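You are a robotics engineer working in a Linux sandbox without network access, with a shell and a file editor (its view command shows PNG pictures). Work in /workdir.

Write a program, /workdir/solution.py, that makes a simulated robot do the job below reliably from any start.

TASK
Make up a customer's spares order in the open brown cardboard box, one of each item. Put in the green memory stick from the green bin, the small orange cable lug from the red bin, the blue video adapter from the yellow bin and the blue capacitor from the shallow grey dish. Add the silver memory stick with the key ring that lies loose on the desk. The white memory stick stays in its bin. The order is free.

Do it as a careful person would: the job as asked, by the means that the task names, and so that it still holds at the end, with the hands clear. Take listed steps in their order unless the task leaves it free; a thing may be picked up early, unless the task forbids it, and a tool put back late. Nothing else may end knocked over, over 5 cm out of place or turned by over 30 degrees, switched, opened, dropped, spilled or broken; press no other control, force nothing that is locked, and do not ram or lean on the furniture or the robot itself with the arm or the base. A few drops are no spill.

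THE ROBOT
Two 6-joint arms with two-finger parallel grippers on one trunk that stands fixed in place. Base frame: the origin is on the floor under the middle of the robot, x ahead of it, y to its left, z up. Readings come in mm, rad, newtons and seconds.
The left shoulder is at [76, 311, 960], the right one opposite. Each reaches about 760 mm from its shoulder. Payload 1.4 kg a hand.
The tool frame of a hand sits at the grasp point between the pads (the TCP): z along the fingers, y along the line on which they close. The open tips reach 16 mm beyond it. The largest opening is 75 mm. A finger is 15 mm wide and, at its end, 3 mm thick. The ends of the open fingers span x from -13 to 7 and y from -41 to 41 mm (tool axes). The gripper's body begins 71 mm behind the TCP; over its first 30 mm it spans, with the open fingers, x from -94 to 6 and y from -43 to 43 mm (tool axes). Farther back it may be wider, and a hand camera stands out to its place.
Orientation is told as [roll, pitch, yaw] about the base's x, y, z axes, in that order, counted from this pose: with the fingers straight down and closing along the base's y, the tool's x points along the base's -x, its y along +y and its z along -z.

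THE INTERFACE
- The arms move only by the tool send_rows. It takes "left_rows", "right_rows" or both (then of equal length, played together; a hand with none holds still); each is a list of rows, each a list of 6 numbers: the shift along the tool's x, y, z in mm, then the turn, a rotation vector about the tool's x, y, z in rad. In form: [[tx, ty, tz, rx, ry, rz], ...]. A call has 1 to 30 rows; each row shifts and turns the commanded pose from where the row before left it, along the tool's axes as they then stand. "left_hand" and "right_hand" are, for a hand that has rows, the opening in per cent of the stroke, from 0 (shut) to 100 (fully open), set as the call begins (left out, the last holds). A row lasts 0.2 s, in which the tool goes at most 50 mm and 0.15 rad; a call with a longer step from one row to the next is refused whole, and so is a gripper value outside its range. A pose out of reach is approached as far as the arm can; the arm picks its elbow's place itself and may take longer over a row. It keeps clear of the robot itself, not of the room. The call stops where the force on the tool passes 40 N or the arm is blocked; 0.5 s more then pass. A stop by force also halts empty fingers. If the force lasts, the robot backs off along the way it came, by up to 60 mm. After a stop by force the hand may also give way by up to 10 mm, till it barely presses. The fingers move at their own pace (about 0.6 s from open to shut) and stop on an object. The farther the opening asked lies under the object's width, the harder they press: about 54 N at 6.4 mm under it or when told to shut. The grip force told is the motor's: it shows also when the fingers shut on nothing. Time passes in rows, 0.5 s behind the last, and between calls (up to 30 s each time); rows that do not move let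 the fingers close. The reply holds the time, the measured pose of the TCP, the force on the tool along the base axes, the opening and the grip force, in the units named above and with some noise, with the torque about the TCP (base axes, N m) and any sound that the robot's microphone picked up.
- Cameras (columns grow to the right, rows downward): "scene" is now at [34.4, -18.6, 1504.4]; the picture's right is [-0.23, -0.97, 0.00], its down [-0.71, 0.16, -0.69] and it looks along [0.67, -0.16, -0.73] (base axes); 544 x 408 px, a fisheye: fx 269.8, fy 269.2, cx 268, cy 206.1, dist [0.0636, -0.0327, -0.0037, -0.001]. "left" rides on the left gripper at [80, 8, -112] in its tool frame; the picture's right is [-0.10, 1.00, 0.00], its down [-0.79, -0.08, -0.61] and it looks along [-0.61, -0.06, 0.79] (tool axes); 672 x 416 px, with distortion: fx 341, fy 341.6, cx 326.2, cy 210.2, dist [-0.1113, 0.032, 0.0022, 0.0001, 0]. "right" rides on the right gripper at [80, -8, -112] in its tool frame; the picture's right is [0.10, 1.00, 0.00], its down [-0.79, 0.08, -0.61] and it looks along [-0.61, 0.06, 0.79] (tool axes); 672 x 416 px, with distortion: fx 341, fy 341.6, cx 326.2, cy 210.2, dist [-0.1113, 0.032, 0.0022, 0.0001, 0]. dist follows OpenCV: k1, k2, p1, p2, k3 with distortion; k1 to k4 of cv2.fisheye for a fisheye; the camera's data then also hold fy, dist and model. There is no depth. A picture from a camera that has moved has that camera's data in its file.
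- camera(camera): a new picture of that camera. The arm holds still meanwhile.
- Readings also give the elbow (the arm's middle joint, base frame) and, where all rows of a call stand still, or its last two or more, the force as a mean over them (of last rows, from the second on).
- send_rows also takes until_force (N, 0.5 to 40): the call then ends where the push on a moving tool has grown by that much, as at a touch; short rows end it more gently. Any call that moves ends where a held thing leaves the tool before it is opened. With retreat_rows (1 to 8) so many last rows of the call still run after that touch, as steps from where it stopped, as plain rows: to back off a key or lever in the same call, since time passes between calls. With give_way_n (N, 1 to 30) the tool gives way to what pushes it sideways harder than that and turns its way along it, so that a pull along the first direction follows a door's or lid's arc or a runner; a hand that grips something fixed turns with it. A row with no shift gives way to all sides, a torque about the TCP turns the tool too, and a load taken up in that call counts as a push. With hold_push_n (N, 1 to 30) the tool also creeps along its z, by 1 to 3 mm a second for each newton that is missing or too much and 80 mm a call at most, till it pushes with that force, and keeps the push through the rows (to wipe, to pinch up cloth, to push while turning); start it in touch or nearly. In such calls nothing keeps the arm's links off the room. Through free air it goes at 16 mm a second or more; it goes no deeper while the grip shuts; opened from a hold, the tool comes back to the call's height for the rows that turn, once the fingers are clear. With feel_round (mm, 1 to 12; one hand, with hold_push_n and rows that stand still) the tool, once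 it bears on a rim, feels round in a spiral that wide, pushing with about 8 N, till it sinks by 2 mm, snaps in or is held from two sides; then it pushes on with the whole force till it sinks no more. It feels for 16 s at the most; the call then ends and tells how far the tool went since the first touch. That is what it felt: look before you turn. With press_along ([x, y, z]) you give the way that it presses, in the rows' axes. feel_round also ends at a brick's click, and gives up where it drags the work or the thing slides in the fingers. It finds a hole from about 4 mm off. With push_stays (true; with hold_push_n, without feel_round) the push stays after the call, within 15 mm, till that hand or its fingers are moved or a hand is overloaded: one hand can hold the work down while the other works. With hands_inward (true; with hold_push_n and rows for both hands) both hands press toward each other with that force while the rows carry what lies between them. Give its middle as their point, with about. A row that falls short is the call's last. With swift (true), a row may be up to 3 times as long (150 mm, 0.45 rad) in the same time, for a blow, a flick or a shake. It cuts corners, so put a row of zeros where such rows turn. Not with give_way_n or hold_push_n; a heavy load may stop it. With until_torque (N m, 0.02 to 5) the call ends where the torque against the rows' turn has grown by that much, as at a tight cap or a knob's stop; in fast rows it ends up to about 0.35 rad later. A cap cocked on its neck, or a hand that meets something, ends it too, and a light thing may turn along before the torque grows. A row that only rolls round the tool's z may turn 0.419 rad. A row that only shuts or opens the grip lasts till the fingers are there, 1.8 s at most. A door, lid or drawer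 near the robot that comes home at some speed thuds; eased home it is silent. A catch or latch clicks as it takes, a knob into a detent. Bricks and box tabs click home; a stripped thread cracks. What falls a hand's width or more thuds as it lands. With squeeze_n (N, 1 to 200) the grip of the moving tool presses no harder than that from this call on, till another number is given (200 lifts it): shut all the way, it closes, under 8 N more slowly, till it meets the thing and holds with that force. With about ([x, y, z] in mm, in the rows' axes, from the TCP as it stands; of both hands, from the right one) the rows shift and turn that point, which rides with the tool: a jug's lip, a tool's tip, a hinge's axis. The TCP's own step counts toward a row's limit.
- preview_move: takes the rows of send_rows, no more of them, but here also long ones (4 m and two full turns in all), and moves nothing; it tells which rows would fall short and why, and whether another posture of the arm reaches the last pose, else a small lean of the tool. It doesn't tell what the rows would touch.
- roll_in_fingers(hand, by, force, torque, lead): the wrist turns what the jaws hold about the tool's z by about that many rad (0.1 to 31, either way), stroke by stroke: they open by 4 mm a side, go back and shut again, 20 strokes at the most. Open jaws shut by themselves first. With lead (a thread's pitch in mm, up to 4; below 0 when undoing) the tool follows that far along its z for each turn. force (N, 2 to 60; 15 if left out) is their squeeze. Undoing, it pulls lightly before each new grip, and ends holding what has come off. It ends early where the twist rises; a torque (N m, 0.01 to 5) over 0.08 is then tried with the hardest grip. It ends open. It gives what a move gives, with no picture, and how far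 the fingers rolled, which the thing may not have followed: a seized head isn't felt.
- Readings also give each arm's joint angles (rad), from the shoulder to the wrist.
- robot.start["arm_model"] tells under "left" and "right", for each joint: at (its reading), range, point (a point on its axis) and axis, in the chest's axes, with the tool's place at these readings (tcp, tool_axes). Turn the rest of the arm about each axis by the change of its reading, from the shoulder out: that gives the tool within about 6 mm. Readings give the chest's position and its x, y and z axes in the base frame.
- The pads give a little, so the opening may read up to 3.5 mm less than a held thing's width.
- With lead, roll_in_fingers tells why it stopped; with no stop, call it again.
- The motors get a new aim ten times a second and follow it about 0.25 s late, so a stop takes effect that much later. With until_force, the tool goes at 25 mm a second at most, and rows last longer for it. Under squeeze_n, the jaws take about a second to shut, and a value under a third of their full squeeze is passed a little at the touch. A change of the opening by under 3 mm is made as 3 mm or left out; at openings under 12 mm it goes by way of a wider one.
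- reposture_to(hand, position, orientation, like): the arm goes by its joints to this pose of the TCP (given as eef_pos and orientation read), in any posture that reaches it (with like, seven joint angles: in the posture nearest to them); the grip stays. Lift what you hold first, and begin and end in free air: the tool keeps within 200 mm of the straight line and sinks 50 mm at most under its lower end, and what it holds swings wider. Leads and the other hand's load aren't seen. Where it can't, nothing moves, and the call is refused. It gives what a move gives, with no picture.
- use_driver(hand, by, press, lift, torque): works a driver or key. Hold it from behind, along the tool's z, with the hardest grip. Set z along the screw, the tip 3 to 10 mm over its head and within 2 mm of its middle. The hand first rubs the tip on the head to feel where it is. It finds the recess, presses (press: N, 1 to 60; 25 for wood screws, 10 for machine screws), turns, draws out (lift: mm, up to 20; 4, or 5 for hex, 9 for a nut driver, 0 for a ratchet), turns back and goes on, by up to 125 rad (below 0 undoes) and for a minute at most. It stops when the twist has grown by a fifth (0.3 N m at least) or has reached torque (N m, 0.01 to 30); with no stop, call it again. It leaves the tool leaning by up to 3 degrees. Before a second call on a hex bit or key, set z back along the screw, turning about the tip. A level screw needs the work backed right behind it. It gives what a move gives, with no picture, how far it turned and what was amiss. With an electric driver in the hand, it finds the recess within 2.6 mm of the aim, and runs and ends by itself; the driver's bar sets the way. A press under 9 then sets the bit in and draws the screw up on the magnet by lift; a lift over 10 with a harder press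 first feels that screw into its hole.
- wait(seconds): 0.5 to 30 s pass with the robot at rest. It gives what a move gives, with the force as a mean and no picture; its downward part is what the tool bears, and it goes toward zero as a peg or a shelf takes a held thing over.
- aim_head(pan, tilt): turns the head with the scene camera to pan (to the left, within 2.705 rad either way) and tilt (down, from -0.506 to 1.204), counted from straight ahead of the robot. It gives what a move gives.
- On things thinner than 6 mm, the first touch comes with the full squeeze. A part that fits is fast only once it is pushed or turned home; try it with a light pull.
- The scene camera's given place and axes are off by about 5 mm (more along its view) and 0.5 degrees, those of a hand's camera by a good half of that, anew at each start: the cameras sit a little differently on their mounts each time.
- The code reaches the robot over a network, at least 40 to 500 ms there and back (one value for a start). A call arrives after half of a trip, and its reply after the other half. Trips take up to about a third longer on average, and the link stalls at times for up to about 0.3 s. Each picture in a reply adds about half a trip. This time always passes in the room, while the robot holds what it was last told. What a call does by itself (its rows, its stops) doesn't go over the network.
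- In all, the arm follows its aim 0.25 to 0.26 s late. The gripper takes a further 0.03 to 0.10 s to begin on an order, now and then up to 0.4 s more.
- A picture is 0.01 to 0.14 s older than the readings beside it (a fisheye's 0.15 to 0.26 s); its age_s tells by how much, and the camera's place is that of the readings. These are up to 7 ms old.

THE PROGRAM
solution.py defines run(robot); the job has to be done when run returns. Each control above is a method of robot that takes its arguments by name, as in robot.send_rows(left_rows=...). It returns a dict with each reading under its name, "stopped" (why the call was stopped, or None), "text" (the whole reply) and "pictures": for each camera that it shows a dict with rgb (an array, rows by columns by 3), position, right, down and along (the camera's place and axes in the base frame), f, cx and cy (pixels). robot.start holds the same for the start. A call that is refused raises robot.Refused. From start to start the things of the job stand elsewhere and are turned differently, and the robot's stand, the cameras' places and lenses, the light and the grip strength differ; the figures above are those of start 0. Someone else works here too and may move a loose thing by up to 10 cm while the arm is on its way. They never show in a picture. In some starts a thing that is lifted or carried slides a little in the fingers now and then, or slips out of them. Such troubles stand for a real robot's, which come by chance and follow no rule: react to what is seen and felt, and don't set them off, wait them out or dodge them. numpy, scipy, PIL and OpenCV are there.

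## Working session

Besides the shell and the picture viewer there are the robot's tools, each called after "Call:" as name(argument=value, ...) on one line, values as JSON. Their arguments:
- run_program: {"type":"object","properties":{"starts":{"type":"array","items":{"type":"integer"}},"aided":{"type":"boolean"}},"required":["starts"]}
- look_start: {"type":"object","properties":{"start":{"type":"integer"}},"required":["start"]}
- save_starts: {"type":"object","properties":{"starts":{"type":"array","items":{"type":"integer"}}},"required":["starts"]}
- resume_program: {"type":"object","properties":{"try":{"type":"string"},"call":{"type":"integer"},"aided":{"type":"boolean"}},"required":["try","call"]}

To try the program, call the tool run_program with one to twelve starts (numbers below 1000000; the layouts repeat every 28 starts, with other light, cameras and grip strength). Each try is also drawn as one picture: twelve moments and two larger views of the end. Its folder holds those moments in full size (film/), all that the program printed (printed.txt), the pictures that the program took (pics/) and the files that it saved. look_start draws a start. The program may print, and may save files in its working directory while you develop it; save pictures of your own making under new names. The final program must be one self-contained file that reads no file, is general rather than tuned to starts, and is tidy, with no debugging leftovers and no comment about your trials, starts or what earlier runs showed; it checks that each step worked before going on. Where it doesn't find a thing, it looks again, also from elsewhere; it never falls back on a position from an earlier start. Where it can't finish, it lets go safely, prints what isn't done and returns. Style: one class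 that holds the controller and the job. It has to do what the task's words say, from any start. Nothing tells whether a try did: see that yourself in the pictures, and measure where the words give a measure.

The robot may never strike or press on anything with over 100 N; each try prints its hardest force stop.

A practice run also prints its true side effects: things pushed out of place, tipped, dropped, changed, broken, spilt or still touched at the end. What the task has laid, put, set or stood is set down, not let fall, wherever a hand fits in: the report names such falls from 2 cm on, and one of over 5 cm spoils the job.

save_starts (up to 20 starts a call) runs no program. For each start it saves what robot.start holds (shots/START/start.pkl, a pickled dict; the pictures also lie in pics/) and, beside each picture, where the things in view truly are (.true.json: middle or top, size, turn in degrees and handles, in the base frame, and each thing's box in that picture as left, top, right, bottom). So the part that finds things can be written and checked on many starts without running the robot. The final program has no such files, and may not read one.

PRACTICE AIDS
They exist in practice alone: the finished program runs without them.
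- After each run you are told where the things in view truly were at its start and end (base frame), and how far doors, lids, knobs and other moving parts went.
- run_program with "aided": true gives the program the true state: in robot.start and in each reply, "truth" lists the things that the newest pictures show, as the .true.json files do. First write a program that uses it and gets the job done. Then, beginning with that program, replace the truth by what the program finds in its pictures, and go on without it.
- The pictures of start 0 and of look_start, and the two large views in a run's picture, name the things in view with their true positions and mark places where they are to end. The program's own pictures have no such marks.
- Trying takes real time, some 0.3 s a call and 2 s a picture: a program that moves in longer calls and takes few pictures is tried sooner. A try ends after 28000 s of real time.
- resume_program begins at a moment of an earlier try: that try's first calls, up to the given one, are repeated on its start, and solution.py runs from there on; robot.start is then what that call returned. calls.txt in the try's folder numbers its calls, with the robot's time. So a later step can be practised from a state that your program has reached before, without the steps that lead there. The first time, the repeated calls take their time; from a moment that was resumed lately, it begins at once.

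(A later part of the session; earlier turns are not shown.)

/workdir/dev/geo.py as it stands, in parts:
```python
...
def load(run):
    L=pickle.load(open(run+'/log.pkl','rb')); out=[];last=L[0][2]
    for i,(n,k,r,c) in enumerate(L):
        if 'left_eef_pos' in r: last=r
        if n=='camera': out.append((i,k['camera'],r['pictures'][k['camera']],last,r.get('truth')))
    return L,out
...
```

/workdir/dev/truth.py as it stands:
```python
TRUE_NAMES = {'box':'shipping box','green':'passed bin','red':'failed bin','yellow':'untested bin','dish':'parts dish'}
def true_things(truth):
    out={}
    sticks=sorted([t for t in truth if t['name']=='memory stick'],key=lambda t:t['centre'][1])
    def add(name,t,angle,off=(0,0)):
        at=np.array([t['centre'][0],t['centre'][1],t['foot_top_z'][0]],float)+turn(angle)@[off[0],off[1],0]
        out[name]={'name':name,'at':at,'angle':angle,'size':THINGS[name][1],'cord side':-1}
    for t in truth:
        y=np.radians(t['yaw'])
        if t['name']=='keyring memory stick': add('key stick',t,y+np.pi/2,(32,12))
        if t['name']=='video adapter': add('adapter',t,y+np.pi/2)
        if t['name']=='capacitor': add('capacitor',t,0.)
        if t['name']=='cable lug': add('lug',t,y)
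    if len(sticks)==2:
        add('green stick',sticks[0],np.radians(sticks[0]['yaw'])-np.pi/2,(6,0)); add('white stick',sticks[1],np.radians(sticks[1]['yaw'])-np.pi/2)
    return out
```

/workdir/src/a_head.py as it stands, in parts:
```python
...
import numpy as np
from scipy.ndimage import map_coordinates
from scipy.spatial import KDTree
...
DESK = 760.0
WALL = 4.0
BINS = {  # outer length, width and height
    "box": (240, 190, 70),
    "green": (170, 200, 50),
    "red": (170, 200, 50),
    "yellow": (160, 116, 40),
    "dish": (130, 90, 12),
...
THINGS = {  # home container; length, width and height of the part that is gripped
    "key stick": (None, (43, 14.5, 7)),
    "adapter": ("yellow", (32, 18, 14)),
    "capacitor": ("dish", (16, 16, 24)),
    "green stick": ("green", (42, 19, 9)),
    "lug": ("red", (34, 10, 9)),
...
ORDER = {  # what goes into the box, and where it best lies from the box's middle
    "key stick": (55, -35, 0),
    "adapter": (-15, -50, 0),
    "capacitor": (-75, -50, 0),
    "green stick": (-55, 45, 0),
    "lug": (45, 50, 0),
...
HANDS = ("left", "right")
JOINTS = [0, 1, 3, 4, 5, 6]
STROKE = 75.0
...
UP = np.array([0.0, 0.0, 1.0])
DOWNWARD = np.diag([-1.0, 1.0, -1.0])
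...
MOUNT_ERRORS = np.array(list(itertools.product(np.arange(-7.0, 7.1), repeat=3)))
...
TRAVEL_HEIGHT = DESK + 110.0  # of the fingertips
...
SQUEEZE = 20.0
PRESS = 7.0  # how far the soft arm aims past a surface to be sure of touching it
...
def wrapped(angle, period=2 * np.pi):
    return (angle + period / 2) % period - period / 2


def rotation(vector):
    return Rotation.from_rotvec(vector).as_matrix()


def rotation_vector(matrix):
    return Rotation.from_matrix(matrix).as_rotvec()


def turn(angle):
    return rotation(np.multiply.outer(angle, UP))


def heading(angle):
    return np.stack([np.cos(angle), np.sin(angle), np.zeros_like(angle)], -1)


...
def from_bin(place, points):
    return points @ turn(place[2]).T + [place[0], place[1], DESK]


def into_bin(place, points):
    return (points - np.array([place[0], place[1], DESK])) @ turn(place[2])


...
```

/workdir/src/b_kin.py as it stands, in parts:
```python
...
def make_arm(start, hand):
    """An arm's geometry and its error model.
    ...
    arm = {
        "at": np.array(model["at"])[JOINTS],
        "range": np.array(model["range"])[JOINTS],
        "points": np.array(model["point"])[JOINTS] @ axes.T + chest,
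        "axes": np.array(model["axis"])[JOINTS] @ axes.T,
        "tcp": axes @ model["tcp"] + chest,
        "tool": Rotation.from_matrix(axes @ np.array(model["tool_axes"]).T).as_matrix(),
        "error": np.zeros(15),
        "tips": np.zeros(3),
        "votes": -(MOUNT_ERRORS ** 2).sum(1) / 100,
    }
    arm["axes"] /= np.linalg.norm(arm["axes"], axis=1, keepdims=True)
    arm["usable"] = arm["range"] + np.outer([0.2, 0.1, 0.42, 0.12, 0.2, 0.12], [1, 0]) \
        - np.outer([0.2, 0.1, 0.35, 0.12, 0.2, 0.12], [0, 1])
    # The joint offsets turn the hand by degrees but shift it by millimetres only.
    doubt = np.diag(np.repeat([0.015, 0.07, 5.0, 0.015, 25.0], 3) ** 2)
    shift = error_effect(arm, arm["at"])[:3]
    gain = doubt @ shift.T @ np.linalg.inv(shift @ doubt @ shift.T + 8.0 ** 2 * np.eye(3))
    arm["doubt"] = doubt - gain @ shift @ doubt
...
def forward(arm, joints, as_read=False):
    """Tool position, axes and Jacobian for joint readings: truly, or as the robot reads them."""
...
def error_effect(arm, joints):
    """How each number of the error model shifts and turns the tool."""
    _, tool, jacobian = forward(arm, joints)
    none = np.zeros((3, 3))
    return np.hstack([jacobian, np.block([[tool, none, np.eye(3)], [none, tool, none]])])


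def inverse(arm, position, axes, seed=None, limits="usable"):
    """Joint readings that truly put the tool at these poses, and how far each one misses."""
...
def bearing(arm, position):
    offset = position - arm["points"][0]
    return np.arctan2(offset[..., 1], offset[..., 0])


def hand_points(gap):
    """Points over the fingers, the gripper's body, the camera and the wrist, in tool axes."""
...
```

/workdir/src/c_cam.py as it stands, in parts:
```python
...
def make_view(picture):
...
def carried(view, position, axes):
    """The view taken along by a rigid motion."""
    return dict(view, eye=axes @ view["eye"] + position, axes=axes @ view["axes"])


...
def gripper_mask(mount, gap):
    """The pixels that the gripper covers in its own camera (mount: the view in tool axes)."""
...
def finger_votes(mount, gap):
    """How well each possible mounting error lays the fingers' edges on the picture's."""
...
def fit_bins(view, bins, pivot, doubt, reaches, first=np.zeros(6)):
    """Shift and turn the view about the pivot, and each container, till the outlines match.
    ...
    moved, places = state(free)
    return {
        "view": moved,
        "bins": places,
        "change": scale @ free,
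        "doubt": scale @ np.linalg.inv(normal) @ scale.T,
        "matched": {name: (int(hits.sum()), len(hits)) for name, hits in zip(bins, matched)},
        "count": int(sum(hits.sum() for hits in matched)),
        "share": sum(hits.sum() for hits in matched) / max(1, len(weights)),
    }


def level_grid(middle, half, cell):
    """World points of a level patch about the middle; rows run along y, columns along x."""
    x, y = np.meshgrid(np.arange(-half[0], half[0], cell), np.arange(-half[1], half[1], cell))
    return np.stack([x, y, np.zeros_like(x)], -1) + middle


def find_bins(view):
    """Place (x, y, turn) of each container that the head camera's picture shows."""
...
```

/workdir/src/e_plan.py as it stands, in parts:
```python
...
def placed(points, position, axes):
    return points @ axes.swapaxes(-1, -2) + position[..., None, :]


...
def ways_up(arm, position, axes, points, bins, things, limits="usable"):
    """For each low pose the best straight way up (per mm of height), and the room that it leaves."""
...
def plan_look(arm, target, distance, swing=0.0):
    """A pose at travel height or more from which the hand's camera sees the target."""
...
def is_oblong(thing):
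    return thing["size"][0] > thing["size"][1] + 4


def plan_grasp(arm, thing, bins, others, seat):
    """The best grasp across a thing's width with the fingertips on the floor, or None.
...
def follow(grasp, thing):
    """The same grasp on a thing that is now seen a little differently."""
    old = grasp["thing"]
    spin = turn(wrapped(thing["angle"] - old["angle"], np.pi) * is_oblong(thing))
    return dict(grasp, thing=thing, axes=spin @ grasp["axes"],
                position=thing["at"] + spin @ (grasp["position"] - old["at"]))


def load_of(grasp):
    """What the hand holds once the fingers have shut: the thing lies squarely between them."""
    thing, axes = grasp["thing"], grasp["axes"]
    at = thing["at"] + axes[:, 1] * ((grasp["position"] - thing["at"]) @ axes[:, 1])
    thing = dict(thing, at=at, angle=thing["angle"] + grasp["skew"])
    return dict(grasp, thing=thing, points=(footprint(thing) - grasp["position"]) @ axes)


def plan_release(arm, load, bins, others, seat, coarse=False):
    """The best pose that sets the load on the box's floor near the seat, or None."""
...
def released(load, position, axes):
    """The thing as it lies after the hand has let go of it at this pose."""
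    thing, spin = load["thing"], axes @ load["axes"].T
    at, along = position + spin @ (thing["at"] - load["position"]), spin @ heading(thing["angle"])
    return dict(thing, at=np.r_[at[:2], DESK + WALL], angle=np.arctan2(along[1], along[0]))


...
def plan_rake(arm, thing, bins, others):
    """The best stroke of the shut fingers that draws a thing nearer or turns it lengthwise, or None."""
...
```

```bash
cd /workdir && cat > src/f_job.py <<'EOF'
# ----------------------------------------------------------------- the job

class SparesOrder:
    """Controls both arms and does the job. A step that goes wrong raises RuntimeError."""

    def __init__(self, robot):
        self.robot, self.reading = robot, robot.start
        self.arms = {hand: make_arm(robot.start, hand) for hand in HANDS}
        self.aims = {hand: self.read_pose(hand) for hand in HANDS}
        self.mounts = {hand: carried(make_view(robot.start["pictures"][hand]), -axes.T @ position, axes.T)
                       for hand, (position, axes) in self.aims.items()}
        self.doubt = block_diag(*(self.arms[hand]["doubt"] for hand in HANDS))
        self.bins, self.things, self.packed = {}, {}, set()
        self.load = None

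    # -- readings

    def read_pose(self, hand):
        axes = Rotation.from_euler("xyz", self.reading[hand + "_orientation"]).as_matrix() @ DOWNWARD
        return np.array(self.reading[hand + "_eef_pos"], float), axes

    def joints(self, hand):
        return np.array(self.reading[hand + "_joint angles"])[JOINTS]

    def pose(self, hand):
        return forward(self.arms[hand], self.joints(hand))[:2]

    def gap(self, hand):
        return self.reading[hand + "_finger_gap"]

    def others(self, name):
        return [thing for other, thing in self.things.items() if other != name]

    # -- motion

    def send(self, hand, poses, step=40.0, gap=None, **options):
        """Lead the arm's aim through these poses, given as the robot reads them."""
        position, axes = self.aims[hand]
        rows = []
        for goal, goal_axes in poses:
            shift, spin = goal - position, rotation_vector(axes.T @ goal_axes)
            count = 1 + int(max(np.linalg.norm(shift) / step, np.linalg.norm(spin) / 0.14))
            for _ in range(count):
                rows.append(np.r_[axes.T @ shift / count, spin / count].tolist())
                axes = axes @ rotation(spin / count)
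            position = goal
        if gap is not None:
            options[hand + "_hand"] = float(np.clip(100 * gap / STROKE, 0, 100))
        for first in range(0, len(rows), 30):
            self.reading = self.robot.send_rows(**{hand + "_rows": rows[first:first + 30]}, **options)
            if self.reading["stopped"]:
                self.aims[hand] = self.read_pose(hand)
                raise RuntimeError(f"the {hand} arm stopped: {self.reading['stopped']}")
        self.aims[hand] = position, axes

    def aims_for(self, hand, poses):
        """The aims that bring the tool to these true poses, if the arm trails its aim as it does now."""
        arm, joints = self.arms[hand], self.joints(hand)
        (aim, aim_axes), (now, now_axes) = self.aims[hand], self.read_pose(hand)
        for position, axes in poses:
            joints = inverse(arm, position, axes, joints, "range")[0]
            goal, goal_axes, _ = forward(arm, joints, as_read=True)
            yield goal + aim - now, goal_axes @ now_axes.T @ aim_axes

    def go(self, hand, position, axes, within=6.0, step=25.0):
        """Straight to a true pose, nudging the aim till the soft arm is there."""
        for _ in range(5):
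            self.send(hand, self.aims_for(hand, [(position, axes)]), step)
            if np.linalg.norm((self.pose(hand)[0] - position) * [1, 1, 0.4]) < within:
                return

    def set_gap(self, hand, gap):
        self.send(hand, [self.aims[hand]] * 3, gap=gap, squeeze_n=SQUEEZE)

    def body(self, hand):
        points = hand_points(self.gap(hand))
        return np.vstack([points, self.load["points"]]) if self.load else points

    def rise(self, hand):
        """Up to travel height by the way that leaves most room."""
        position, axes = self.pose(hand)
        height = TRAVEL_HEIGHT - placed(self.body(hand), position, axes)[:, 2].min()
        if height > 12:
            ways, room = ways_up(self.arms[hand], position[None], axes[None], self.body(hand), self.bins, (), "range")
            way = ways[0] if np.isfinite(room[0]) else UP - 0.4 * heading(bearing(self.arms[hand], position))
            self.go(hand, position + height * way, axes)

    def travel(self, hand, position, axes, gap=None):
        """To a pose in free air: up first, then by the joints' own way without sinking."""
        self.rise(hand)
        arm, start = self.arms[hand], self.joints(hand)
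        end = inverse(arm, position, axes, limits="range")[0]
        path = np.linspace(start, end, 2 + int(np.abs(end - start).max() / 0.09))[1:]
        lowest = placed(self.body(hand), *forward(arm, path)[:2])[..., 2].min(1)
        places, tools, _ = forward(arm, path, as_read=True)
        self.send(hand, zip(places + np.outer(np.maximum(TRAVEL_HEIGHT - lowest, 0), UP), tools), gap=gap)

    def park(self, hand):
        """Out to the side, clear of the job and of the head camera's view."""
        arm = self.arms[hand]
        place = arm["points"][0] * [1, 1, 0] + [215, np.sign(arm["points"][0, 1]) * 140, DESK + 260]
        if np.linalg.norm(self.pose(hand)[0] - place) > 50:
            self.travel(hand, place, DOWNWARD)

    def touch_down(self, hand, position, axes):
        """Lower the hand the last bit, till it bears lightly on what lies under the pose."""
        self.send(hand, self.aims_for(hand, [(position - PRESS * UP, axes)]), step=6.0)
        return self.pose(hand)[0][2] - position[2]

    # -- seeing

    def survey(self):
        """Find the containers with the head camera."""
        for hand in HANDS:
            self.park(hand)
        found = {}
        for pan, tilt in ((0.1, 0.95), (-0.2, 1.05), (0.4, 0.8)):
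            self.reading = self.robot.aim_head(pan=pan, tilt=tilt)
            self.reading = self.robot.wait(seconds=0.5)
            view = make_view(self.robot.camera(camera="scene")["pictures"]["scene"])
            found = {**find_bins(view), **found}
            if len(found) == len(BINS):
                break
        if "box" not in found:
            raise RuntimeError("the box wasn't found")
        self.bins, count = found, len(found)
        shared = np.tile(np.diag([8.0, 8.0, 0.008]) ** 2, (count, count))
        self.doubt = block_diag(self.doubt[:30, :30], shared + np.diag(np.tile([5.0, 5.0, 0.02], count) ** 2))
        return view

    def look(self, hand):
        """A hand picture, placed by the containers' outlines, from which the error model learns."""
        arm, gap, joints = self.arms[hand], self.gap(hand), self.joints(hand)
        view = make_view(self.robot.camera(camera=hand)["pictures"][hand])
        mount = dict(self.mounts[hand], rgb=view["rgb"])
        if gap > 30 and not self.load:
            arm["votes"] += finger_votes(mount, gap)
            arm["tips"] = MOUNT_ERRORS[np.argsort(arm["votes"])[-4:]].mean(0)
        view["hidden"] = gripper_mask(carried(mount, -arm["tips"], np.eye(3)), gap)
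        (position, axes, _), (read, read_axes, _) = forward(arm, joints), forward(arm, joints, as_read=True)
        spin = axes @ read_axes.T
        view = carried(view, position - axes @ arm["tips"] - spin @ read, spin)

        first, count = 15 * HANDS.index(hand), 3 * len(self.bins)
        moved = min(1.0, np.abs(joints - arm["last look"]).max() / 0.8)
        arm["last look"] = joints
        drift = np.r_[np.zeros(30), np.tile([0.5, 0.5, 0.003], len(self.bins))]
        drift[first + 6:first + 12] = np.repeat([0.6 + 2 * moved, 0.003 + 0.009 * moved], 3)
        self.doubt += np.diag(drift ** 2)
        effect = np.zeros((6 + count, 30 + count))
        effect[:6, first:first + 15], effect[6:, 30:] = error_effect(arm, joints), np.eye(count)
        doubt = effect @ self.doubt @ effect.T
        fit = best_fit(view, self.bins, position, doubt)
        self.note("fit", hand, fit)
        if fit["count"] < 12 or fit["share"] < 0.4:
            return view
        gain = self.doubt @ effect.T @ np.linalg.inv(doubt)
        change = gain @ fit["change"]
        self.doubt -= gain @ (doubt - fit["doubt"]) @ gain.T
        self.bins = fit["bins"]
        for i, side in enumerate(HANDS):
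            self.arms[side]["error"] += change[15 * i:15 * i + 15]
        return fit["view"]

    def note(self, *what):
        pass

    def look_at(self, hand, target, distance=230.0, swing=0.0):
        self.travel(hand, *plan_look(self.arms[hand], target, distance, swing), gap=None if self.load else STROKE)
        return self.look(hand)

    def calibrate(self, hand):
        """Look at the nearest containers from three sides, to learn how the arm reads wrong."""
        arm = self.arms[hand]
        if np.isfinite(arm["last look"]).all():
            return
        places = np.array([np.r_[place[:2], DESK] for name, place in self.bins.items() if name != "dish"])
        target = places[np.linalg.norm(places - arm["points"][0], axis=1).argmin()]
        for distance, swing in ((340, 0.0), (300, -1.0), (300, 1.0)):
            self.look_at(hand, target, distance, swing)

    def spot(self, view, name, near=None, reach=130.0):
        """Seek a thing in a view, round where it was last known. True if it is there."""
        thing = find_thing(view, name, self.things[name]["at"] if near is None else near, reach, self.bins)
        self.note("spot", name, thing, view)
        if thing:
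            self.things[name] = thing
        return bool(thing)

    # -- handling

    def approach(self, hand, name, move):
        """Bring the hand down to just over a planned move, correcting by pictures. None if the thing has moved."""
        height = TRAVEL_HEIGHT - placed(hand_points(0), move["position"], move["axes"])[:, 2].min()
        self.travel(hand, move["position"] + height * move["way"], move["axes"], gap=move["gap"])
        planned = move["thing"]
        for rise, within in ((None, None), (55, 4.0), (planned["size"][2] + 14, 2.0)):
            if rise:
                self.go(hand, move["position"] + rise * move["way"], move["axes"], within)
            seen = self.spot(self.look(hand), name, reach=60)
            if differs(self.things[name], planned):
                return None
            move = follow(move, self.things[name])
        self.go(hand, move["position"] + (rise - 5) * move["way"], move["axes"], within=1.2)
        return move

    def rake(self, hand, move):
        position, axes = move["position"], move["axes"]
        self.touch_down(hand, position, axes)
        stroke = [(position + axes @ shift, axes @ spin) for shift, spin in move["stroke"][1:]]
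        self.send(hand, self.aims_for(hand, stroke), step=8.0)
        self.rise(hand)

    def pick(self, hand, name):
        """Take a thing up, first drawing it nearer if it can't be gripped where it lies."""
        arm, seat = self.arms[hand], self.seat(name)
        for _ in range(6):
            self.find(hand, name)
            thing, others = self.things[name], self.others(name)
            move = plan_grasp(arm, thing, self.bins, others, seat) or plan_rake(arm, thing, self.bins, others)
            self.note("plan", name, move)
            if not move:
                raise RuntimeError(f"the {name} can't be gripped where it lies")
            move = self.approach(hand, name, move)
            if move and "stroke" in move:
                self.rake(hand, move)
                self.things[name] = dict(thing, at=move["end"])
            elif move:
                return self.grip(hand, move)
        raise RuntimeError(f"the {name} doesn't come within reach")

    def grip(self, hand, grasp):
        name, width = grasp["thing"]["name"], grasp["thing"]["size"][1]
        above = self.touch_down(hand, grasp["position"], grasp["axes"])
        self.note("down", name, above, grasp)
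        self.set_gap(hand, 0)
        self.reading = self.robot.wait(seconds=0.6)
        self.note("shut", name, self.gap(hand))
        if not width - 6 < self.gap(hand) < width + 5:
            self.set_gap(hand, grasp["gap"])
            raise RuntimeError(f"the fingers missed the {name}")
        self.load = load_of(grasp)
        self.go(hand, grasp["position"] + 30 * grasp["way"], grasp["axes"], within=20, step=10.0)
        self.rise(hand)

    def put(self, hand):
        """Set the load down in the box."""
        name = self.load["thing"]["name"]
        move = plan_release(self.arms[hand], self.load, self.bins, self.others(name), self.seat(name))
        self.note("plan release", name, move)
        if not move:
            raise RuntimeError(f"no place in the box can be reached with the {name}")
        position, axes, way = move["position"], move["axes"], move["way"]
        height = TRAVEL_HEIGHT - placed(self.body(hand), position, axes)[:, 2].min()
        self.travel(hand, position + height * way, axes)
        for rise, within in ((65, 4.0), (18, 3.0)):
            box = self.bins["box"]
            self.look(hand)
            position = from_bin(self.bins["box"], into_bin(box, position))
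            self.go(hand, position + rise * way, axes, within, step=15.0)
        above = self.touch_down(hand, position, axes)
        self.note("set down", name, above, self.gap(hand))
        self.things[name], self.load = released(self.load, *self.pose(hand)), None
        self.set_gap(hand, move["gap"])
        self.go(hand, position + 35 * way, axes, within=20, step=10.0)
        self.rise(hand)
        self.spot(self.look(hand), name, reach=50)

    def seat(self, name):
        return np.r_[self.bins["box"][:2], DESK + WALL] + ORDER[name]

    def find(self, hand, name):
        for swing in (0.0, 1.0, -1.0):
            view = self.look_at(hand, self.things[name]["at"], swing=swing)
            if self.spot(view, name):
                if name == "green stick":
                    self.spot(view, "white stick")
                return
        raise RuntimeError(f"the {name} wasn't found")

    def run(self):
        view = self.survey()
        for name, (home, size) in THINGS.items():
            at = np.r_[self.bins[home][:2], DESK + WALL] if home else np.array([650, -150, DESK])
            self.things[name] = {"name": name, "at": at, "angle": 0.0, "size": size, "cord side": -1}
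        self.spot(view, "key stick", reach=400)
        for name in ORDER:
            hand = min(HANDS, key=lambda side: np.linalg.norm(self.things[name]["at"] - self.arms[side]["points"][0]))
            for _ in range(3):
                try:
                    self.park(HANDS[1 - HANDS.index(hand)])
                    self.calibrate(hand)
                    if not self.load:
                        self.pick(hand, name)
                    self.put(hand)
                    break
                except RuntimeError as setback:
                    self.note("setback", str(setback))
                    if self.load and self.gap(hand) < 3:
                        self.load = None
                        self.things[name]["at"] = np.r_[self.pose(hand)[0][:2], DESK]
        for hand in HANDS:
            self.park(hand)


def run(robot):
    SparesOrder(robot).run()
EOF
python3 - <<'EOF'
s=open('/workdir/src/a_head.py').read()
s=s.replace('from scipy.ndimage','from scipy.linalg import block_diag\nfrom scipy.ndimage')
open('/workdir/src/a_head.py','w').write(s)
s=open('/workdir/src/b_kin.py').read()
s=s.replace('''        "tips": np.zeros(3),
''','''        "tips": np.zeros(3),
        "last look": np.full(6, np.inf),
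''')
open('/workdir/src/b_kin.py','w').write(s)
s=open('/workdir/src/c_cam.py').read()
s=s.replace('''def level_grid(''','''def best_fit(view, bins, pivot, doubt):
    """Fit a hand picture, searching as widely as the doubt asks and from more guesses if it matches badly."""
    spreads = np.sqrt(np.diag(doubt))
    reach = np.clip(view["focal"][0] * 2.5 * (spreads[3:6].max() + spreads[:3].max() / 400), 12, 50)
    reaches = np.geomspace(reach, 4, 4 + int(reach / 15)).astype(int)
    fit = fit_bins(view, bins, pivot, doubt, reaches)
    for axis, side in itertools.product(view["axes"].T, (-1.5, 1.5)):
        if fit["share"] > 0.7 or fit["shown"] < 40:
            break
        first = side * doubt[:6, 3:6] @ axis / np.sqrt(axis @ doubt[3:6, 3:6] @ axis)
        fit = max(fit, fit_bins(view, bins, pivot, doubt, reaches, first), key=lambda option: option["count"])
    return fit


def level_grid(''').replace('''        "share": sum''','''        "shown": len(weights),
        "share": sum''')
open('/workdir/src/c_cam.py','w').write(s)
s=open('/workdir/src/e_plan.py').read()
s=s.replace('''def load_of(''','''def differs(thing, before):
    turned = abs(wrapped(thing["angle"] - before["angle"], np.pi)) * is_oblong(thing)
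    return np.linalg.norm(thing["at"] - before["at"]) > 14 or turned > 0.25


def load_of(''').replace('''                    "info":''','''                    "end": places[choice[best]],
                    "info":''')
open('/workdir/src/e_plan.py','w').write(s)
EOF
cat > dev/wrap.py <<'EOF'


# ---- development harness
import pickle, time, traceback
USE_TRUTH = __USE_TRUTH__
LOG = []
class Proxy:
    def __init__(s, robot):
        s.r, s.start, s.Refused, s.truth, s.n = robot, robot.start, robot.Refused, {}, 0
        LOG.append(('start', {}, robot.start)); s.t = 0
    def __getattr__(s, name):
        def call(**k):
            r = getattr(s.r, name)(**k); s.n += 1
            s.t = r.get('time', s.t)
            if 'truth' in r: s.truth = r['truth']
            LOG.append((name, k, r)); return r
        return call
def slim(x):
    if isinstance(x, dict): return {k: slim(v) for k, v in x.items() if k not in ('rgb', 'hidden')}
    if isinstance(x, (list, tuple)): return type(x)(slim(v) for v in x)
    return x
def run(robot):
    global find_thing
    P = Proxy(robot); out = open('notes.txt', 'w'); t0 = time.process_time()
    np.set_printoptions(precision=1, suppress=True, linewidth=220)
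    def to_mine(thing, bins):
        B = [t for t in P.truth if t['name'] in TRUE_NAMES.values()]
        if not B: return thing
        t = min(B, key=lambda t: np.linalg.norm(np.array(t['centre']) - thing['at']))
        k = [k for k, v in TRUE_NAMES.items() if v == t['name']][0]
        a = wrapped(np.radians(t['yaw']), np.pi)
        return dict(thing, at=from_bin(bins[k], into_bin([*t['centre'][:2], a], thing['at'])), angle=thing['angle'] - a + bins[k][2])
    def truth_thing(view, name, near, reach, bins):
        t = true_things(P.truth).get(name)
        return to_mine(t, bins) if t else None
    if USE_TRUTH: find_thing = truth_thing
    class Job(SparesOrder):
        def say(s, *a): print(P.n, 't%.0f' % P.t, *a, file=out, flush=True)
        def note(s, kind, *a):
            LOG.append(('note', kind, slim(a) + (dict(s.bins), {h: s.arms[h]['tips'] for h in HANDS})))
            if kind == 'fit':
                f = a[1]; s.say('fit', a[0], f['count'], '%.2f' % f['share'], f['change'][:3], np.degrees(f['change'][3:6]), 'tips', s.arms[a[0]]['tips'], {k: v for k, v in f['matched'].items() if v[1] > 15 and v[0] < .6 * v[1]})
            elif kind == 'spot':
                t = truth_thing(None, a[0], None, None, s.bins); f = a[1]
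                s.say('spot', a[0], f and (f['at'], int(np.degrees(f['angle']))), 'err', t and f and (f['at'] - t['at'], int(np.degrees(wrapped(f['angle'] - t['angle'], np.pi)))))
            elif kind.startswith('plan'):
                m = a[1]; s.say(kind, a[0], m and {k: (np.round(np.degrees(v)) if k in ('tilt', 'skew') else np.round(v, 1) if k != 'info' else v) for k, v in m.items() if k in ('position', 'tilt', 'skew', 'gap', 'score', 'room', 'fall', 'info')})
            elif kind == 'down': s.say('down', a[0], '%.1f' % a[1])
            else:
                s.say(kind, *a)
                if kind == 'setback': print(P.n, *a)
        def go(s, hand, position, axes, *a, **k):
            n = P.n; super().go(hand, position, axes, *a, **k); p, R = s.pose(hand)
            s.say('   go', P.n - n, 'z%.0f' % position[2], p - position, np.degrees(rotation_vector(R @ axes.T)), 'lag', s.read_pose(hand)[0] - s.aims[hand][0], s.reading[hand + '_force'], s.gap(hand))
        def touch_down(s, hand, position, axes):
            r = super().touch_down(hand, position, axes); p, R = s.pose(hand)
            s.say('   touch', p - position, 'lag', s.read_pose(hand)[0] - s.aims[hand][0], s.reading[hand + '_force']); return r
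    try: Job(P).run()
    except Exception: traceback.print_exc(file=out); print(traceback.format_exc()[-600:])
    finally:
        print('calls', P.n, 'time %.0f' % P.t, 'cpu %.0f' % (time.process_time() - t0))
        pickle.dump(LOG, open('log.pkl', 'wb'))
EOF
cat > dev/build.sh <<'EOF'
#!/bin/sh
# usage: build.sh truth|see|final
cd /workdir
if [ "$1" = final ]; then cat src/[a-z]_*.py > solution.py; exit; fi
[ "$1" = truth ] && T=True || T=False
cat src/[a-z]_*.py dev/truth.py dev/wrap.py | sed "s/__USE_TRUTH__/$T/" > solution.py
python3 -c "import ast;ast.parse(open('solution.py').read())"
EOF
chmod +x dev/build.sh; dev/build.sh truth; wc -l solution.py
```

```text
1107 solution.py
```

Call:
run_program(starts=[7], aided=true)

```text
start 7: the program ran to its end; ended at 9 s after 5 calls; force stops 0; side effects: none; picture: runs/006_start7/film.png
truly, at the start (base frame, mm): memory stick middle [390.0, 277.0, 768.0], turned 180.0 degrees; shipping box middle [420.0, 80.0, 795.0], turned 180.0 degrees; cable lug middle [570.0, 270.0, 769.0], turned -178.0 degrees; video adapter middle [380.0, -87.0, 771.0], turned 180.0 degrees; capacitor middle [380.0, -205.0, 776.0], turned 180.0 degrees; keyring memory stick middle [599.0, -136.0, 763.0], turned -96.0 degrees; untested bin middle [380.0, -90.0, 780.0], turned 180.0 degrees; passed bin middle [390.0, 290.0, 785.0], turned 180.0 degrees; parts dish middle [380.0, -205.0, 766.0], turned 180.0 degrees; memory stick middle [390.0, 357.0, 768.0], turned 180.0 degrees; failed bin middle [570.0, 300.0, 785.0], turned 180.0 degrees
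truly, at the end (base frame, mm): memory stick middle [390.0, 277.0, 768.0], turned 180.0 degrees; shipping box middle [420.0, 80.0, 795.0], turned 180.0 degrees; video adapter middle [380.0, -87.0, 771.0], turned 180.0 degrees; capacitor middle [380.0, -205.0, 776.0], turned 180.0 degrees; keyring memory stick middle [599.0, -136.0, 763.0], turned -96.0 degrees; memory stick middle [390.0, 357.0, 768.0], turned 180.0 degrees; passed bin middle [390.0, 290.0, 785.0], turned 180.0 degrees; parts dish middle [380.0, -205.0, 766.0], turned 180.0 degrees; failed bin middle [570.0, 300.0, 785.0], turned 180.0 degrees; aluminium laptop middle [550.0, -630.0, 770.0], turned -90.0 degrees; untested bin middle [380.0, -90.0, 780.0], turned 180.0 degrees; aluminium laptop power button middle [653.0, -476.0, 781.0], slid to -0.0 (shut 0.0, open 2.0)
truly, parts that move: aluminium laptop power button slides from 0 (shut) to 2 (open) mm: -0 at the start, -0 to -0 on the way, -0 at the end
all last):
  File "solution.py", line 1103, in run
    try: Job(P).run()
         ~~~~~~~~~~^^
  File "solution.py", line 1008, in run
    self.spot(view, "key stick", reach=400)
    ~~~~~~~~~^^^^^^^^^^^^^^^^^^^^^^^^^^^^^^
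  File "solution.py", line 906, in spot
    thing = find_thing(view, name, self.things[name]["at"] if near is None else near, reach, self.bins)
  File "solution.py", line 1079, in truth_thing
    t = true_things(P.truth).get(name)
        ~~~~~~~~~~~^^^^^^^^^
  File "solution.py", line 1038, in true_things
    y=np.radians(t['yaw'])
                 ~^^^^^^^
KeyError: 'yaw'

calls 5 time 9 cpu 0
```

```bash
cd /workdir && cat > dev/truth.py <<'EOF'
TRUE_NAMES = {'box':'shipping box','green':'passed bin','red':'failed bin','yellow':'untested bin','dish':'parts dish'}
def merge_truth(known, truth):
    for t in truth:
        if t['name'] == 'shipping box' and 'white home' not in known: known['white home'] = {'name': 'home', 'centre': np.array(t['centre'][:2]) + [-30, 277]}
    sticks = [t for t in truth if t['name'] == 'memory stick']
    for t in truth:
        if 'yaw' in t and t['name'] != 'memory stick': known[t['name']] = t
    if 'white home' in known:
        home = known['white']['centre'][:2] if 'white' in known else known['white home']['centre']
        sticks.sort(key=lambda t: np.linalg.norm(np.array(t['centre'][:2]) - home))
        if len(sticks) == 2: known['white'], known['green'] = sticks
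        elif sticks: known['white' if np.linalg.norm(np.array(sticks[0]['centre'][:2]) - home) < 15 else 'green'] = sticks[0]
    return known
def true_things(truth):
    known = truth if isinstance(truth, dict) else merge_truth({}, truth)
    out={}
    for name,key,a,off in (('key stick','keyring memory stick',90,(32,12)),('adapter','video adapter',90,(0,0)),('capacitor','capacitor',0,(0,0)),('lug','cable lug',0,(0,0)),('green stick','green',-90,(6,0)),('white stick','white',-90,(0,0))):
        if key in known:
            t=known[key]; angle=np.radians(t['yaw']+a)
            at=np.array([t['centre'][0],t['centre'][1],t['foot_top_z'][0]],float)+turn(angle)@[off[0],off[1],0]
            out[name]={'name':name,'at':at,'angle':angle,'size':THINGS[name][1],'cord side':-1}
    return out
EOF
sed -i "s/if 'truth' in r: s.truth = r\['truth'\]/if 'truth' in r: merge_truth(s.truth, r['truth'])/; s/B = \[t for t in P.truth if/B = [t for t in P.truth.values() if/" dev/wrap.py; dev/build.sh truth
```

```text
(no output)
```

Call:
run_program(starts=[7], aided=true)

```text
start 7: the program ran to its end; ended at 220 s after 158 calls; force stops 0; side effects: none; picture: runs/007_start7/film.png
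truly, at the start (base frame, mm): memory stick middle [390.0, 277.0, 768.0], turned 180.0 degrees; shipping box middle [420.0, 80.0, 795.0], turned 180.0 degrees; cable lug middle [570.0, 270.0, 769.0], turned -178.0 degrees; video adapter middle [380.0, -87.0, 771.0], turned 180.0 degrees; capacitor middle [380.0, -205.0, 776.0], turned 180.0 degrees; keyring memory stick middle [599.0, -136.0, 763.0], turned -96.0 degrees; untested bin middle [380.0, -90.0, 780.0], turned 180.0 degrees; passed bin middle [390.0, 290.0, 785.0], turned 180.0 degrees; parts dish middle [380.0, -205.0, 766.0], turned 180.0 degrees; memory stick middle [390.0, 357.0, 768.0], turned 180.0 degrees; failed bin middle [570.0, 300.0, 785.0], turned 180.0 degrees
truly, at the end (base frame, mm): memory stick middle [409.0, 107.0, 768.0], turned -146.0 degrees; shipping box middle [415.0, 78.0, 795.0], turned -179.0 degrees; cable lug middle [463.0, 125.0, 769.0], turned 79.0 degrees; video adapter middle [360.0, 50.0, 771.0], turned 129.0 degrees; capacitor middle [353.0, 101.0, 776.0], turned -155.0 degrees; keyring memory stick middle [449.0, 37.0, 767.0], turned -99.0 degrees; memory stick middle [391.0, 357.0, 768.0], turned 180.0 degrees; passed bin middle [391.0, 290.0, 785.0], turned 180.0 degrees; parts dish middle [390.0, -211.0, 766.0], turned -180.0 degrees; failed bin middle [570.0, 300.0, 785.0], turned 180.0 degrees; aluminium laptop middle [550.0, -630.0, 770.0], turned -90.0 degrees; untested bin middle [380.0, -90.0, 780.0], turned 180.0 degrees
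truly, parts that move: aluminium laptop power button slides from 0 (shut) to 2 (open) mm: -0 at the start, -0 to -0 on the way, -0 at the end
calls 158 time 220 cpu 21
```

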